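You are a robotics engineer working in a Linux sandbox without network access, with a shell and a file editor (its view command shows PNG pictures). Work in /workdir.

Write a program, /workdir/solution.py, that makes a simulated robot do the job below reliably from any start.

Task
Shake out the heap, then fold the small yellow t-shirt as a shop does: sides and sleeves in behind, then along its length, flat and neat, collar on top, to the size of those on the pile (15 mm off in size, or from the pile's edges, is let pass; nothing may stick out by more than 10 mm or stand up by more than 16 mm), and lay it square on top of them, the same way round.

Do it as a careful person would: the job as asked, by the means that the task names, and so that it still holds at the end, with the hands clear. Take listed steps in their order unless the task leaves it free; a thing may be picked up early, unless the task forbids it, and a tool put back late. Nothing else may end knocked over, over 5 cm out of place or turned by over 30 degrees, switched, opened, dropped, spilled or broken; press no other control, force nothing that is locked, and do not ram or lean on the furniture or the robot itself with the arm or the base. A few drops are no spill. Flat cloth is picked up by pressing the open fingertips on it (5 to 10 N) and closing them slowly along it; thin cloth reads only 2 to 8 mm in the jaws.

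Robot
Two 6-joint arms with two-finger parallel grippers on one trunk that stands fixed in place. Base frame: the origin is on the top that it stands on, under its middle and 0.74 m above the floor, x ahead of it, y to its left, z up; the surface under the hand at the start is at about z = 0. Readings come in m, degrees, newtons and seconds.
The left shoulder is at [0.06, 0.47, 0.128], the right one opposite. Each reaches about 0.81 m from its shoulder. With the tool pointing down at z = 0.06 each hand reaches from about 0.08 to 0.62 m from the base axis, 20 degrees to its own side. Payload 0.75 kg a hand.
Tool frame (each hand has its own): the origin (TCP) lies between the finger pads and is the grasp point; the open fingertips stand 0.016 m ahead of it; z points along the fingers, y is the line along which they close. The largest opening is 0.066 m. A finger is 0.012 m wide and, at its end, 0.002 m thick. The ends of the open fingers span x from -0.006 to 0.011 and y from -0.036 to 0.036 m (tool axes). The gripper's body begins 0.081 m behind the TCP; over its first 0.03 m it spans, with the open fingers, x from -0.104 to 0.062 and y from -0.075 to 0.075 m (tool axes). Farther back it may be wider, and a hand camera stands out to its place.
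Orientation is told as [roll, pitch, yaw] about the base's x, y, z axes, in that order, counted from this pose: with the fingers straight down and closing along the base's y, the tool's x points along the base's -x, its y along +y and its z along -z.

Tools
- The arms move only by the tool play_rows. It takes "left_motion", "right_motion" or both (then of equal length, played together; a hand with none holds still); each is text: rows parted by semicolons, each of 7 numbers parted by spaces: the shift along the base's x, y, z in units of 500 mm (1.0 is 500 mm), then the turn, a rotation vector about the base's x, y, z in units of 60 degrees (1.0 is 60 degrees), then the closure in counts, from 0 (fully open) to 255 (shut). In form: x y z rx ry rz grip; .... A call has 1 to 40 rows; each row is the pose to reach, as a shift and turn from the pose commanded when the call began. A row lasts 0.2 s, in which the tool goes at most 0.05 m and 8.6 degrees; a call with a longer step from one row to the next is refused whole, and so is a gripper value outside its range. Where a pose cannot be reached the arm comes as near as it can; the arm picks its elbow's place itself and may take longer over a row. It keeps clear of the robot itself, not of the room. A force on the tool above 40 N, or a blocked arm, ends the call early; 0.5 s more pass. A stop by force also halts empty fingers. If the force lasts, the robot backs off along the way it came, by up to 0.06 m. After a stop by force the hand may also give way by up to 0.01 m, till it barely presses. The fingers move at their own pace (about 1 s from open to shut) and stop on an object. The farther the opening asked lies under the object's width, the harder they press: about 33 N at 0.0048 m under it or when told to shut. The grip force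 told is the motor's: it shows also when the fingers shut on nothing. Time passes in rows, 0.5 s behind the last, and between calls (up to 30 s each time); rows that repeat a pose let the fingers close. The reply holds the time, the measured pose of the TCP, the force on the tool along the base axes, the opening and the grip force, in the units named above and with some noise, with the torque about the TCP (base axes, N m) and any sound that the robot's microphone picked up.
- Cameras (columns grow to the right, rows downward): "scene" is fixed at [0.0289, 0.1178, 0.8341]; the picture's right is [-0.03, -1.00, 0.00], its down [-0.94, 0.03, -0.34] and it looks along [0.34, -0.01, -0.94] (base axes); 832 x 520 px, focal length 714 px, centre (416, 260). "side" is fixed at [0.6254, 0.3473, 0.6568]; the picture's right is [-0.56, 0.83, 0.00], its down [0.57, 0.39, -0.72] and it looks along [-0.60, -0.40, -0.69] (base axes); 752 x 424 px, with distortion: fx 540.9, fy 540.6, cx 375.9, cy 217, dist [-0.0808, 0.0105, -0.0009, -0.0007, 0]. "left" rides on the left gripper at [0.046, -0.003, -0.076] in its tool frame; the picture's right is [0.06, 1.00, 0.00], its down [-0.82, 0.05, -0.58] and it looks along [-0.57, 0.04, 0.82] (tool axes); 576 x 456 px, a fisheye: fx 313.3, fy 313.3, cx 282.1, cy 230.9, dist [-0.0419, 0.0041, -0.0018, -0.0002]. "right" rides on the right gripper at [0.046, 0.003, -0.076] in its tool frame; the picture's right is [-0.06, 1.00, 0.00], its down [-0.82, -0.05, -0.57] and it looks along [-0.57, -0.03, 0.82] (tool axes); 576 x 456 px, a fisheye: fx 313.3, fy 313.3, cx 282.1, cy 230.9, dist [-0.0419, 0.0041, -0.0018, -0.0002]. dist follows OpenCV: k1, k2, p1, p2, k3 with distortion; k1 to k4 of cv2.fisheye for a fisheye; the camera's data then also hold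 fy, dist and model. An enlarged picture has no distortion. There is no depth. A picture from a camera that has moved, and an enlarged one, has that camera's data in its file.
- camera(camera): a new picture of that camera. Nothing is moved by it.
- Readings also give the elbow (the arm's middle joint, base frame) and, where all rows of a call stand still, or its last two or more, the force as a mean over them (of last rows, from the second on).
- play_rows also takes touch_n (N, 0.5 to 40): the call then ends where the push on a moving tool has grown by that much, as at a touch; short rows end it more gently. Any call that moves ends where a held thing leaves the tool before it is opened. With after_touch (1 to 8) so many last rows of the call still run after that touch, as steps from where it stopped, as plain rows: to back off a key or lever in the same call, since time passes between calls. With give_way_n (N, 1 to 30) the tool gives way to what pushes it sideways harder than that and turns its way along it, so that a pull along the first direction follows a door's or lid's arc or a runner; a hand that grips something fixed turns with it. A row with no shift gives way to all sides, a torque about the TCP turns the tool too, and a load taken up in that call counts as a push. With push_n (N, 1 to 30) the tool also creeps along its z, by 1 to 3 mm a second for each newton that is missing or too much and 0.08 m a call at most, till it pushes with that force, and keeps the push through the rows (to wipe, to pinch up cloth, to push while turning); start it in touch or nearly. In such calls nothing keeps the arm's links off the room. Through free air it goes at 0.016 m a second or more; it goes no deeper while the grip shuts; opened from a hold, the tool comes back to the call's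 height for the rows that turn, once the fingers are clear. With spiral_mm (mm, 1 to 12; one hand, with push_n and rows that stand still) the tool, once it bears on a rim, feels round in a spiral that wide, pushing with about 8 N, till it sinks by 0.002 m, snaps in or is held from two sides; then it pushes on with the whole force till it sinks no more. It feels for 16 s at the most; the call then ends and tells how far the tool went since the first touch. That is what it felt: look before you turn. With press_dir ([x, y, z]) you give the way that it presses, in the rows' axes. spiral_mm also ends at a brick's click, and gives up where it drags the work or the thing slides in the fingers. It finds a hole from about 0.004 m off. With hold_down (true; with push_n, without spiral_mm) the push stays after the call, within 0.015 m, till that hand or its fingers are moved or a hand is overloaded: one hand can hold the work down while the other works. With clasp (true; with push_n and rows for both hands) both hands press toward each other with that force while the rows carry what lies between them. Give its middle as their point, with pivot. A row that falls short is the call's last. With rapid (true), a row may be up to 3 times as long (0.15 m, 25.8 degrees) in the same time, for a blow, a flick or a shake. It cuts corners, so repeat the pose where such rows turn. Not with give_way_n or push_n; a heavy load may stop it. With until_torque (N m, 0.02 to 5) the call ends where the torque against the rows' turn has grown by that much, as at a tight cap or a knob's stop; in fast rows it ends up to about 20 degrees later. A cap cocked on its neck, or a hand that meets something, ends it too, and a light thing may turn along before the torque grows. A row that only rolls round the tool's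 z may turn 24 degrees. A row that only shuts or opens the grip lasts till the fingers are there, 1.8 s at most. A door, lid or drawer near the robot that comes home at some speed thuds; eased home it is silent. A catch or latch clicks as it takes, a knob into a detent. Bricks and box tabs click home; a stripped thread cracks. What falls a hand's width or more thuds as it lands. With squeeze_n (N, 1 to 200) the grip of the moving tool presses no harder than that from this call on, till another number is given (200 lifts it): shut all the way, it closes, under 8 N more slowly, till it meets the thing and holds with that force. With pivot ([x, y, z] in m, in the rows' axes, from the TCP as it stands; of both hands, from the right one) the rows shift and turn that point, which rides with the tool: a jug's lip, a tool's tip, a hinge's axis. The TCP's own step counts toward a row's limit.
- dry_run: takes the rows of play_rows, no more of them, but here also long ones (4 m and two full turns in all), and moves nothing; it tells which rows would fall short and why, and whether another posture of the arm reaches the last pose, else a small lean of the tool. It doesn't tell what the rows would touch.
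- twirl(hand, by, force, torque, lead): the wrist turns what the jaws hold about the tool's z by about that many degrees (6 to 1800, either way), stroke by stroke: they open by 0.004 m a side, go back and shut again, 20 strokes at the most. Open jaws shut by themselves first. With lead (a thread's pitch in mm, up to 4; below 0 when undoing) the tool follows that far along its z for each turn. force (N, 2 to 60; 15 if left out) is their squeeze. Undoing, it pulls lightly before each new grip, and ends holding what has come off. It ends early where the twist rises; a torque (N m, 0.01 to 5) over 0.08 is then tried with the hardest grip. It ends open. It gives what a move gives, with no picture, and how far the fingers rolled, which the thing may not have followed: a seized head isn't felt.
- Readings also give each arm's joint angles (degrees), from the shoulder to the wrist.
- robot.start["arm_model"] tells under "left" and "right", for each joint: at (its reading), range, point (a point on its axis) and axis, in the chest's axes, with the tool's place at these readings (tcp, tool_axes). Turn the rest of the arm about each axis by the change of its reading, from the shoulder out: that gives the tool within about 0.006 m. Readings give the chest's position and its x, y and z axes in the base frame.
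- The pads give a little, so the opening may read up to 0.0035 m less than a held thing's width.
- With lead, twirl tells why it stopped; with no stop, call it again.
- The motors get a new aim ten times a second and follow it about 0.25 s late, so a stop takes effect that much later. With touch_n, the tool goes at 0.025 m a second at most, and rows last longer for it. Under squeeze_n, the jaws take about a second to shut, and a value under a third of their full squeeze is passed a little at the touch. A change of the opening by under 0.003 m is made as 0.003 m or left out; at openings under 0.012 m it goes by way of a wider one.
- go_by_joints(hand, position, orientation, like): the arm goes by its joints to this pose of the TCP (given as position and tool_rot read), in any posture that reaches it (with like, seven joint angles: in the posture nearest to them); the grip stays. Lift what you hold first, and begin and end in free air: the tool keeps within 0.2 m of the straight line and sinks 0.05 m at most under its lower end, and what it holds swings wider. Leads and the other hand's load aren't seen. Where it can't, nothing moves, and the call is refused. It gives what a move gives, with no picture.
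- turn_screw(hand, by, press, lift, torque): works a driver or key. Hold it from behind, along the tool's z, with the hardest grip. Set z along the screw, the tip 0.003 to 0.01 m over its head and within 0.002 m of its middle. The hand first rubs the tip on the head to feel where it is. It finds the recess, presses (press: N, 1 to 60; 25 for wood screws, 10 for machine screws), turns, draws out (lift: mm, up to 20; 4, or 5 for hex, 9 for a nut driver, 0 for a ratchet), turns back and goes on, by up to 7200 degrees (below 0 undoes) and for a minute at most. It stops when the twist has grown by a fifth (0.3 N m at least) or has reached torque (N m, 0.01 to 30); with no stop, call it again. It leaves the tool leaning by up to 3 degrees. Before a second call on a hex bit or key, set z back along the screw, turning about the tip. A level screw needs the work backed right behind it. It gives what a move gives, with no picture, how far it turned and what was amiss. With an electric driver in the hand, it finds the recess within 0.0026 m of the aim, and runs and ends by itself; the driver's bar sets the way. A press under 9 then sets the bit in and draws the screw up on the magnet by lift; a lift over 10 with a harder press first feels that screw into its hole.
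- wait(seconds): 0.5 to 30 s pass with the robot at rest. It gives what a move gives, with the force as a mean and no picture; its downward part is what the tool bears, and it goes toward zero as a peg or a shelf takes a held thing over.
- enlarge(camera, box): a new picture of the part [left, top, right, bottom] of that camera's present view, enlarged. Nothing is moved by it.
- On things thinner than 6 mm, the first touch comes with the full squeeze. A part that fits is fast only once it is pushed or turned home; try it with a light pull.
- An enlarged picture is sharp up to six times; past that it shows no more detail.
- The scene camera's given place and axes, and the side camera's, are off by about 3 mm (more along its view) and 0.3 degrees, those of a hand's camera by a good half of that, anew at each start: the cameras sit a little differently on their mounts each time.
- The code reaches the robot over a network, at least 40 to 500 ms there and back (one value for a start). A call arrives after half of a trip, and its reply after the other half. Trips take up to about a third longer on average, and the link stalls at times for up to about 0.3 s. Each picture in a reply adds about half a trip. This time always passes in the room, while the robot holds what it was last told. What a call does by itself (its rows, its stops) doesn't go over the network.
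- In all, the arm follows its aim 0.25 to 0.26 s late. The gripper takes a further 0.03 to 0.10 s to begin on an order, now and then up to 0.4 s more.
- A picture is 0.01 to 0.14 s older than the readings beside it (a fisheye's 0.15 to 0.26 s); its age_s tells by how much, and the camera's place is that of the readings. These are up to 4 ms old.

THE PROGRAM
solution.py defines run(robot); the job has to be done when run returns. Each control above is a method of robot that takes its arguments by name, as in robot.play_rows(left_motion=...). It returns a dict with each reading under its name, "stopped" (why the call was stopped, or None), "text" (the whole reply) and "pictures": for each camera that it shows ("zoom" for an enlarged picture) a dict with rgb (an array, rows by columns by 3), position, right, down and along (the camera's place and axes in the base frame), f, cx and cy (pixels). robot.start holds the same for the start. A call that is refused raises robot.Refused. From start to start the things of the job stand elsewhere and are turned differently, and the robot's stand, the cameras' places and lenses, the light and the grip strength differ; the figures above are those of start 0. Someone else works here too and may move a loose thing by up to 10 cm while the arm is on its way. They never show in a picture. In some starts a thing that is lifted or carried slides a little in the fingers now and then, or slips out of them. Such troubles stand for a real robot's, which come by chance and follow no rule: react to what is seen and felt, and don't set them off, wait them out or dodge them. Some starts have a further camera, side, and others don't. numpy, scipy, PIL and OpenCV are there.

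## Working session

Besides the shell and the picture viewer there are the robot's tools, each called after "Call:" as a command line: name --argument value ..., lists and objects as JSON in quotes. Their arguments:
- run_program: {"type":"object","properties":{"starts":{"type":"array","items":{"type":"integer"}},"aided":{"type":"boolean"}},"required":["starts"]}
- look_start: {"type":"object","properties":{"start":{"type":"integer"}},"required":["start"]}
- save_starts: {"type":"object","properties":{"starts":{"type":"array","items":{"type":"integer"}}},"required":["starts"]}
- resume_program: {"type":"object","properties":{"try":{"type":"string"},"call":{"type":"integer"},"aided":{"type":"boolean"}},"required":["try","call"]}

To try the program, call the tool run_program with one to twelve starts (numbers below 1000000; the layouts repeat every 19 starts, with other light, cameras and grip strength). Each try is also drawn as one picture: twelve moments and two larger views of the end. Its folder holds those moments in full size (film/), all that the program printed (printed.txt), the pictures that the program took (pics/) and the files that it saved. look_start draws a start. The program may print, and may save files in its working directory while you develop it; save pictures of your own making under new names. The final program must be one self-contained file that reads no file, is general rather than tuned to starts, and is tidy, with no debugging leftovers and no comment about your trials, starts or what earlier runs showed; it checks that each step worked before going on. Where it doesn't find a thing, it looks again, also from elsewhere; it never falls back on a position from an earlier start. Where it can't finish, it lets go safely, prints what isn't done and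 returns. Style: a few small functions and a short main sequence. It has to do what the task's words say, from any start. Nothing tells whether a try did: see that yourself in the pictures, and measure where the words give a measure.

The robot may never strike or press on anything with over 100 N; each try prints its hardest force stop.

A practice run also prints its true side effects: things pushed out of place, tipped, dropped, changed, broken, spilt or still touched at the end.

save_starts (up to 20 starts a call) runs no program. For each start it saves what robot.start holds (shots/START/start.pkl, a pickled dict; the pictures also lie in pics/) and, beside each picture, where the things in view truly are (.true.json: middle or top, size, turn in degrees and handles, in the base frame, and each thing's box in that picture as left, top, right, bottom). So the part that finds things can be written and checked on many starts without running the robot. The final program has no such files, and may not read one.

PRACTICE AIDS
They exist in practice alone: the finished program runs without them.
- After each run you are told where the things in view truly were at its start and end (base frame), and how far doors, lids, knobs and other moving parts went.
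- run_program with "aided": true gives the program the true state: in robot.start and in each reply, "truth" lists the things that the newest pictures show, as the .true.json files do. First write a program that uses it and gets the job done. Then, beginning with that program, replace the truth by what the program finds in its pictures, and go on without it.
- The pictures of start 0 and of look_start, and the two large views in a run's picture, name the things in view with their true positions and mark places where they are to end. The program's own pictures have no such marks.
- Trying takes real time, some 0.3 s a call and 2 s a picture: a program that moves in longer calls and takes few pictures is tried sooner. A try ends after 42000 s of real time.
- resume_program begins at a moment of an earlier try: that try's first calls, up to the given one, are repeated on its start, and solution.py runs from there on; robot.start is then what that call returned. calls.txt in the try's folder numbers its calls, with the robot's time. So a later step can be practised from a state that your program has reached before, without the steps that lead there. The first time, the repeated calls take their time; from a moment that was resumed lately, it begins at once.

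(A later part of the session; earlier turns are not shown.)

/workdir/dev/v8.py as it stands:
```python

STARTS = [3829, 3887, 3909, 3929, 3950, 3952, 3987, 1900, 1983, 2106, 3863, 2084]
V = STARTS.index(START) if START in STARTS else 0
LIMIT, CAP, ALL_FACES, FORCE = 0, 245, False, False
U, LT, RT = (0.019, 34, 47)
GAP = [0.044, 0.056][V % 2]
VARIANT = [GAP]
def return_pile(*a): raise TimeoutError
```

View /workdir/dev/m.png

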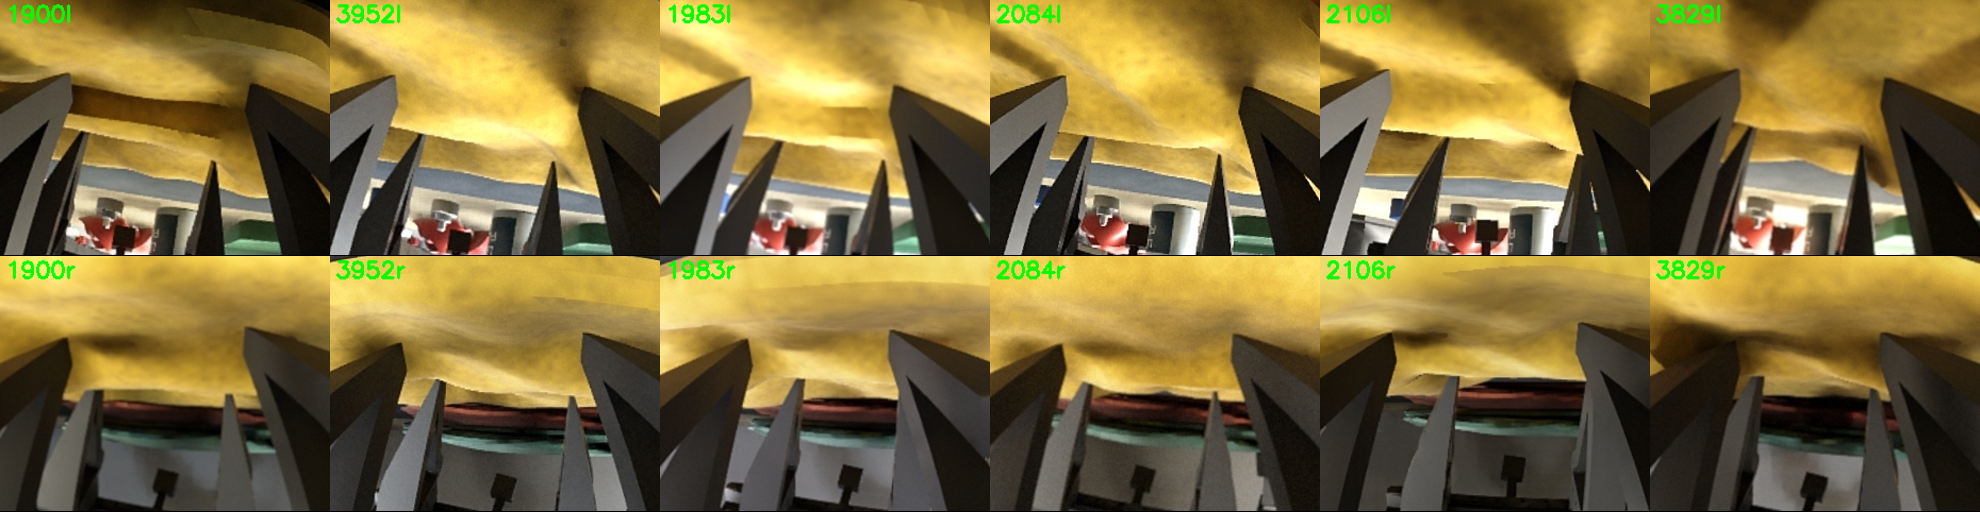

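```bash
cd /workdir; wc -l dev/core.py dev/job.py dev/dbg.py dev/v8.py; cat dev/core.py
```

```text
  384 dev/core.py
  431 dev/job.py
  124 dev/dbg.py
    8 dev/v8.py
  947 total
import cv2
import numpy as np
from scipy import ndimage, optimize
from scipy.spatial.transform import Rotation as Rot

HANDS = ('left', 'right')
SIDE = {'left': 1, 'right': -1}
DOWN = np.array([0.0, 0.0, -1.0])
TIP = 0.016                      # fingertips ahead of the TCP
UPPER, FORE, HAND = 0.306, 0.30, 0.20
JAWS = 0.066
LEANS = np.array(sorted(np.arange(-40, 100, 0.5), key=abs))


class Mishap(Exception):
    """A step did not go as planned."""


# ---------------------------------------------------------------- geometry

def unit(v):
    return np.asarray(v, float) / (np.linalg.norm(v, axis=-1, keepdims=True) + 1e-12)


def dist(a, b):
    return np.linalg.norm(np.subtract(a, b), axis=-1)


def heading(v):
    return np.degrees(np.arctan2(v[1], v[0]))


def toward(deg):
    return np.array([np.cos(np.radians(deg)), np.sin(np.radians(deg))])


def near_angle(deg, to, period=360):
    return to + (deg - to + period / 2) % period - period / 2


def placed(frame, points):
    """Points given as (ahead, left) in a frame (x, y, heading), in the base frame."""
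    return np.asarray(points) @ [toward(frame[2]), toward(frame[2] + 90)] + frame[:2]


def within(frame, points):
    return (np.asarray(points) - frame[:2]) @ np.transpose([toward(frame[2]), toward(frame[2] + 90)])


def close_to(frame, goal, metres, degrees):
    return dist(frame[:2], goal[:2]) < metres and abs(frame[2] - goal[2]) < degrees


def dotted(corners, gap=0.01):
    return np.vstack([np.linspace(a, b, max(1, round(dist(a, b) / gap)), endpoint=False)
                      for a, b in zip(corners[:-1], corners[1:])])


# ---------------------------------------------------------------- arms

def spot(xy, z, yaw, tilt=(0, 0)):
    """A waypoint: the fingertips' place, the yaw, and the way the fingers lean (degrees along x, y)."""
    return np.array([xy[0], xy[1], z, yaw, tilt[0], tilt[1]], float)


def tilted(tilt):
    return Rot.from_rotvec(np.asarray(tilt) @ [[0, -1, 0], [1, 0, 0]], degrees=True)


class Arms:
    """Moves the fingertips along waypoints, leaning the tool outward as far as the reach needs."""

    def __init__(self, robot):
        self.robot, self.reading = robot, robot.start
        self.shoulder = {h: np.add(robot.start['chest position'], robot.start['arm_model'][h]['point'][1])
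                         for h in HANDS}
        self.gap = {h: JAWS for h in HANDS}
        self.pose, self.spot = {}, {}
        for h in HANDS:
            self.take_reading(h)

    def fingertips(self, h):
        rot = Rot.from_euler('xyz', self.reading[h + '_tool_rot'], True)
        return self.reading[h + '_position'] + TIP * rot.apply(DOWN), rot

    def take_reading(self, h):
        tips, rot = self.fingertips(h)
        z = rot.apply(DOWN)
        tilt = unit(z[:2]) * np.degrees(np.arccos(min(1, -z[2])))
        yaw = (tilted(tilt).inv() * rot).as_rotvec(degrees=True)[2]
        self.pose[h], self.spot[h] = (tips - TIP * z, rot), spot(tips, tips[2], near_angle(yaw, self.azimuth(h, tips)), tilt)

    def assume(self, h, w):
        """Count further moves from this waypoint."""
        self.pose[h], self.spot[h] = self.pose_at(h, w), w

    def azimuth(self, h, xy):
        return heading(xy[:2] - self.shoulder[h][:2])

    def radius(self, h, xy):
        return dist(xy[:2], self.shoulder[h][:2])

    def pose_at(self, h, w):
        rots = tilted(w[4:] + LEANS[:, None] * toward(self.azimuth(h, w)))
        z = rots.apply(DOWN)
        wrist = w[:3] - (HAND + TIP) * z - self.shoulder[h]
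        d = np.linalg.norm(wrist, axis=1)
        rise = np.arcsin(wrist[:, 2] / d) + np.arccos(np.minimum(1, (UPPER ** 2 + d ** 2 - FORE ** 2) / (2 * UPPER * d)))
        elbow = UPPER * np.c_[unit(wrist[:, :2]) * np.cos(rise)[:, None], np.sin(rise)]
        beyond = np.maximum(0, d - 0.585)
        cramped = ((unit(wrist - elbow) * z).sum(1) < -0.5) | (dist(wrist[:, :2], 0) < 0.19)
        k = np.argmin(beyond + cramped)
        return w[:3] - TIP * z[k] - beyond[k] * unit(wrist[k]), rots[k] * Rot.from_euler('z', w[3], True)

    def call(self, control, hands, **arguments):
        try:
            self.reading = control(**arguments)
        except self.robot.Refused as refusal:
            for h in hands:
                self.take_reading(h)
            raise Mishap(f'a move was refused: {refusal}')

    def play(self, rows, **options):
        """rows: for each hand a list of (waypoint, opening)."""
        empty = not any(map(self.holds, rows)) or 'push_n' in options
        for first in range(0, len(next(iter(rows.values()))), 40):
            motions = {}
            for h in rows:
                (p0, rot0), lines = self.pose[h], []
                for self.spot[h], self.gap[h] in rows[h][first:first + 40]:
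                    p, rot = self.pose[h] = self.pose_at(h, self.spot[h])
                    numbers = [*(p - p0) / 0.5, *(rot * rot0.inv()).as_rotvec(degrees=True) / 60]
                    lines.append(' '.join(f'{v:.5f}' for v in numbers) + f' {255 * (1 - self.gap[h] / JAWS):.0f}')
                motions[h + '_motion'] = '; '.join(lines)
            self.call(self.robot.play_rows, rows, **motions, **options)
            if self.reading['stopped'] or 'out of reach' in self.reading['text']:
                for h in rows:
                    self.take_reading(h)
            if self.reading['stopped'] and not (empty and 'left the tool' in self.reading['stopped']):
                raise Mishap(self.reading['stopped'])

    def move(self, ways, step=0.045, gap=None, **options):
        """ways: for each hand as many waypoints; step: the longest row, for all legs or leg by leg."""
        rows = {h: [self.spot[h]] for h in ways}
        most = np.radians(24 if options.get('rapid') else 8)
        for leg, longest in enumerate(np.broadcast_to(step, len(next(iter(ways.values()))))):
            for n in range(1, 80):
                lines = {h: np.linspace(rows[h][-1], ways[h][leg], n + 1) for h in ways}
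                poses = [[self.pose_at(h, w) for w in lines[h]] for h in ways]
                if all(dist(a[0], b[0]) <= longest and (b[1] * a[1].inv()).magnitude() <= most
                       for line in poses for a, b in zip(line, line[1:])):
                    break
            for h in ways:
                rows[h].extend(lines[h][1:])
        self.play({h: [(w, self.gap[h] if gap is None else gap) for w in rows[h][1:]] for h in ways}, **options)

    def jump(self, h, w):
        self.assume(h, w)
        p, rot = self.pose[h]
        self.call(self.robot.go_by_joints, [h], hand=h, position=p.tolist(), orientation=rot.as_euler('xyz', True).tolist())

    def holds(self, h):
        return 0.0004 < self.reading[h + '_grip_width'] and self.gap[h] == 0

    def lag(self, h):
        return np.r_[self.pose[h][0] - self.reading[h + '_position'], 0, 0, 0]


PARK = {'left': spot((0.28, 0.47), 0.2, 0), 'right': spot((0.2, -0.3), 0.2, 50)}


def raised(w, z):
    return spot(w, z, w[3], w[4:])


def park(arms, hands=HANDS):
    arms.move({h: [raised(arms.spot[h], max(0.13, arms.spot[h][2])), PARK[h]] for h in hands})
    for h in hands:
        arms.jump(h, PARK[h])


def let_go(arms, hands=HANDS, gap=0.04):
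    arms.play({h: [(arms.spot[h], gap)] for h in hands})


def clear_hands(arms):
    let_go(arms, gap=0.05)
    park(arms)


def rocked(w, degrees):
    return spot(w, w[2], w[3], w[4:] + degrees * toward(w[3] + 90))


def level(arms, h, w, play):
    """The waypoint, leant and if need be turned so that the fingertips are level and can rock by so many degrees."""
    def uneven(choice):
        return abs(sum(arms.pose_at(h, rocked(choice, degrees))[1].apply([0, 1, 0])[2] for degrees in (play, -play)))
    swing = near_angle(arms.azimuth(h, w), w[3], 180) - w[3]
    choices = [spot(w, w[2], yaw, w[4:] + lean * toward(yaw)) for yaw in w[3] + swing * np.linspace(0, 1, 7)
               for lean in sorted(range(-35, 36, 5), key=abs)]
    return next((c for c in choices if uneven(c) < (0.04 if play else 0.12)), w)


def settle(arms, spots):
    """Feel the cloth with either fingertip in turn; gives the waypoints at which both bear on it alike."""
    spots, felt = {h: w + arms.lag(h) * [1, 1, 0, 0, 0, 0] for h, w in spots.items()}, []
    arms.move({h: [raised(rocked(w, 7), w[2] + up) for up in (0.025, 0.011)] for h, w in spots.items()}, 0.01)
    for h, w in spots.items():
        arms.assume(h, rocked(w, 7))
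    for rows in [7] * 7, [3.5, 0, -3.5] + [-7] * 4:
        arms.move({h: [rocked(w, degrees) for degrees in rows] for h, w in spots.items()}, push_n=5, press_dir=DOWN.tolist())
        felt.append({h: arms.fingertips(h) for h in spots})
    for h, w in spots.items():
        (z0, slope0), (z1, slope1) = ((tips[h][0][2], tips[h][1].apply([0, 1, 0])[2]) for tips in felt)
        spots[h] = rocked(w, 7 * np.clip((z1 - z0) / (arms.gap[h] / 2 + 0.002) / (abs(slope1 - slope0) + 1e-6), -1, 1))
        note('settle', h, z0 * 1000, z1 * 1000, np.degrees([slope0, slope1]), spots[h][4:] - w[4:], (felt[1][h][0][:2] - w[:2]) * 1000)  # DBG
    touch_pictures(arms, spots)  # DBG
    return spots


def shut(arms, spots, push):
    for _ in range(3):
        arms.play({h: [(v, arms.gap[h]) for v in ((arms.spot[h] + w) / 2, w, w, w, w)] + [(w, 0)] for h, w in spots.items()},
                  push_n=push, press_dir=DOWN.tolist())
        if not arms.reading['stopped']:
            break


def pinch(arms, spots, gap=0.04, middle=None, evenly=False):
    """Press the open fingertips on the cloth and shut them; after a miss try wider, and nearer the middle if given."""
    spots = {h: level(arms, h, raised(w, w[2] + 0.003), 7 * evenly) for h, w in spots.items()}
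    arms.move({h: [raised(w, 0.13), raised(w, w[2] + 0.03), raised(w, w[2] + 0.03 * evenly)] for h, w in spots.items()},
              [0.048, 0.045, 0.015], gap)
    if evenly:
        spots = settle(arms, spots)
    for wider in 0.008, 0.016, 0.016:
        shut(arms, spots, 8)
        spots = {h: w for h, w in spots.items() if arms.reading[h + '_grip_width'] < 0.0012}
        if not spots:
            return
        arms.play({h: [(raised(w, w[2] + 0.045), opening) for opening in (0, 0, min(JAWS, gap + wider))] for h, w in spots.items()})
        if middle is not None:
            spots = {h: np.r_[w[:2] + 0.01 * unit(middle - w[:2]), w[2:]] for h, w in spots.items()}
        arms.move({h: [w] for h, w in spots.items()}, 0.015)
    raise Mishap('the fingers caught no cloth')


def posed(hold, frame, z=0, shift=(0, 0), tilt=(0, 0)):
    """The hands' waypoints for a hold, which gives them within a frame."""
    return {h: spot(placed(frame, w[:2] + shift), z, w[3] + frame[2], placed((0, 0, frame[2]), w[4:] + tilt))
            for h, w in hold.items()}


def carry(arms, hold, stations, step=0.04, trim=False, **options):
    """Move a hold through stations; trim makes up for how far the hands now trail their command."""
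    arms.move({h: [posed(hold, *station)[h] + trim * arms.lag(h) for station in stations] for h in hold}, step, **options)
    if any(arms.gap[h] == 0 and not arms.holds(h) for h in hold):
        raise Mishap('the cloth slipped from the fingers')


# ---------------------------------------------------------------- seeing

def project(cam, points):
    d = np.asarray(points, float) - cam['position']
    x, y, z = d @ cam['right'], d @ cam['down'], d @ cam['along']
    if cam.get('model') == 'fisheye':
        r = np.hypot(x, y) + 1e-9
        a = np.arctan2(r, z)
        s = a * np.polyval([*cam['dist'][::-1], 1], a * a) / r
    else:
        s = 1 / np.maximum(z, 1e-3)
        if cam.get('model') == 'radial':
            s = s * np.polyval([*cam['dist'][1::-1], 1], (x * x + y * y) * s * s)
    return np.stack([cam['f'] * x * s + cam['cx'], cam['f'] * y * s + cam['cy']], -1)


MAP_CORNER, MAP_SIZE = np.array([0.70, 0.65]), (900, 660)      # a plan of the table, 1 mm a pixel


def to_map(xy):
    return (MAP_CORNER - xy)[..., ::-1] * 1000


def from_map(uv):
    return MAP_CORNER - np.asarray(uv)[..., ::-1] / 1000


GRID = from_map(np.dstack(np.meshgrid(*map(np.arange, MAP_SIZE))))


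def plan_view(cam, z, grid=GRID):
    uv = project(cam, np.dstack([grid, np.full(grid.shape[:2], z)]))
    return cv2.remap(cam['rgb'], uv.astype('f4'), None, cv2.INTER_LINEAR)


def sample(plan, xy):
    return ndimage.map_coordinates(plan, np.moveaxis(to_map(xy), -1, 0)[::-1], order=1, mode='nearest')


def largest(maybe, sure):
    maybe = cv2.morphologyEx(maybe.astype('u1'), cv2.MORPH_OPEN, np.ones((3, 3)))
    n, parts = cv2.connectedComponents(cv2.morphologyEx(maybe, cv2.MORPH_CLOSE, np.ones((5, 5))))
    sizes = np.bincount(parts[sure & (parts > 0)], minlength=n)
    return ndimage.binary_fill_holes((parts == np.argmax(sizes)) & (sizes.max() > 2000))


def channels(rgb, blur):
    return cv2.GaussianBlur(rgb.astype('f4'), (0, 0), blur).transpose(2, 0, 1)


def yellowness(rgb, blur):
    r, g, b = channels(rgb, blur)
    return (np.minimum(r, g) - b) / (np.maximum(r, g) + 12) * ((g > 0.45 * r) & (g < 1.1 * r))


def yellow(plan, first):
    """The largest yellow patch; pale or glaring cloth counts where the table looked paler in the first plan."""
    now, table = yellowness(plan, 1), yellowness(first, 2)
    table[ndimage.maximum_filter(table, 21) > 0.45] = 0
    least = ndimage.maximum_filter(table, 7).clip(0.04) + np.interp(plan[..., 0], [170, 215], [0.2, 0.07])
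    return largest((now > 0.38) | (now > least) & (abs(GRID[..., 1] - 0.07) < 0.25), now > 0.38)


def green(plan, _):
    r, g, b = channels(plan, 2)
    tint = (g - 0.65 * r - 0.35 * b) / (g + 6)
    mask = (tint > np.median(tint[g > 0]) + 0.1) & (GRID[..., 1] > 0)
    return largest(mask, mask)


class Patch:
    """A shape on the table: its outline, and the distance from it (negative inside)."""

    def __init__(self, mask):
        self.area = mask.sum() / 1e6
        self.middle = GRID[mask].mean(0)
        self.outline = from_map(max(cv2.findContours(mask.astype('u1'), cv2.RETR_EXTERNAL, cv2.CHAIN_APPROX_NONE)[0], key=len)[:, 0])
        self.field = (ndimage.distance_transform_edt(~mask) - ndimage.distance_transform_edt(mask)) / 1000

    def off(self, xy):
        return sample(self.field, xy)

    def nearest(self, xy):
        return self.outline[np.argmin(dist(self.outline, xy))]

    def tip(self, score, inset=0.016):
        """A point just inside the outline where the score is highest."""
        end = self.outline[np.argmax(score)]
        return end + inset * unit(GRID[(dist(GRID, end) < 0.035) & (self.field < 0)].mean(0) - end)


class Pattern:
    """A symmetric outline, given by the named parts of its left half, in order from far to near."""

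    def __init__(self, **half):
        half = {name: dotted(corners, 0.005 if name == 'collar' else 0.012) for name, corners in half.items()}
        self.parts = {name: np.vstack([points, points * [1, -1]]) for name, points in half.items()}
        line = np.vstack(list(half.values()))
        beside = line + 0.022 * unit(np.gradient(line, axis=0)) @ [[0, -1], [1, 0]]
        self.points, self.around = (np.vstack([points, points * [1, -1]]) for points in (line, beside[::2]))

    def fit(self, patch, headings=range(-180, 180, 4)):
        """The frame in which the pattern best matches the patch, and how much of each part matches."""
        def misfit(angle):
            on, around = (placed((0, 0, angle), points) for points in (self.points, self.around))
            origins = np.vstack([patch.outline[::6] - anchor for anchor in (on[0], on[-1])])
            cost = (np.minimum(abs(patch.off(origins[:, None] + on)), 0.015).mean(1)
                    + np.clip(0.008 - patch.off(origins[:, None] + around), 0, 0.025).mean(1))
            return cost.min(), *origins[np.argmin(cost)], angle
        frame = optimize.least_squares(lambda f: patch.off(placed(f, self.points)), min(map(misfit, headings))[1:],
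                                       loss='cauchy', f_scale=0.004, x_scale=[0.01, 0.01, 3]).x
        return frame, {name: np.mean(abs(patch.off(placed(frame, part))) < 0.01) for name, part in self.parts.items()}


# The flat shirt as (ahead, left) from the top of its collar, and a folded one from its middle.
CUFF, ARMPIT, HEM = (-0.105, 0.232), (-0.168, 0.147), (-0.385, 0.145)
SHIRT = Pattern(collar=[(-0.011, 0), (-0.008, 0.03), (0, 0.05), (-0.012, 0.06), (-0.02, 0.077)],
                shoulders=[(-0.02, 0.077), (-0.042, 0.125), (-0.07, 0.18)],
                sleeves=[(-0.07, 0.18), CUFF, (-0.178, 0.184), ARMPIT], sides=[ARMPIT, HEM], hem=[HEM, (HEM[0], 0)])
BODY = Pattern(sides=[(-0.22, HEM[1]), HEM], hem=[HEM, (HEM[0], 0)])
FOLDED = Pattern(collar=[(0.089, 0), (0.09, 0.03), (0.094, 0.046), (0.087, 0.054), (0.08, 0.073), (0.068, 0.084)],
                 sides=[(0.068, 0.084), (0.053, 0.085), (-0.078, 0.08)],
                 fold=[(-0.078, 0.08), (-0.091, 0.066), (-0.098, 0.018), (-0.098, 0)])
```

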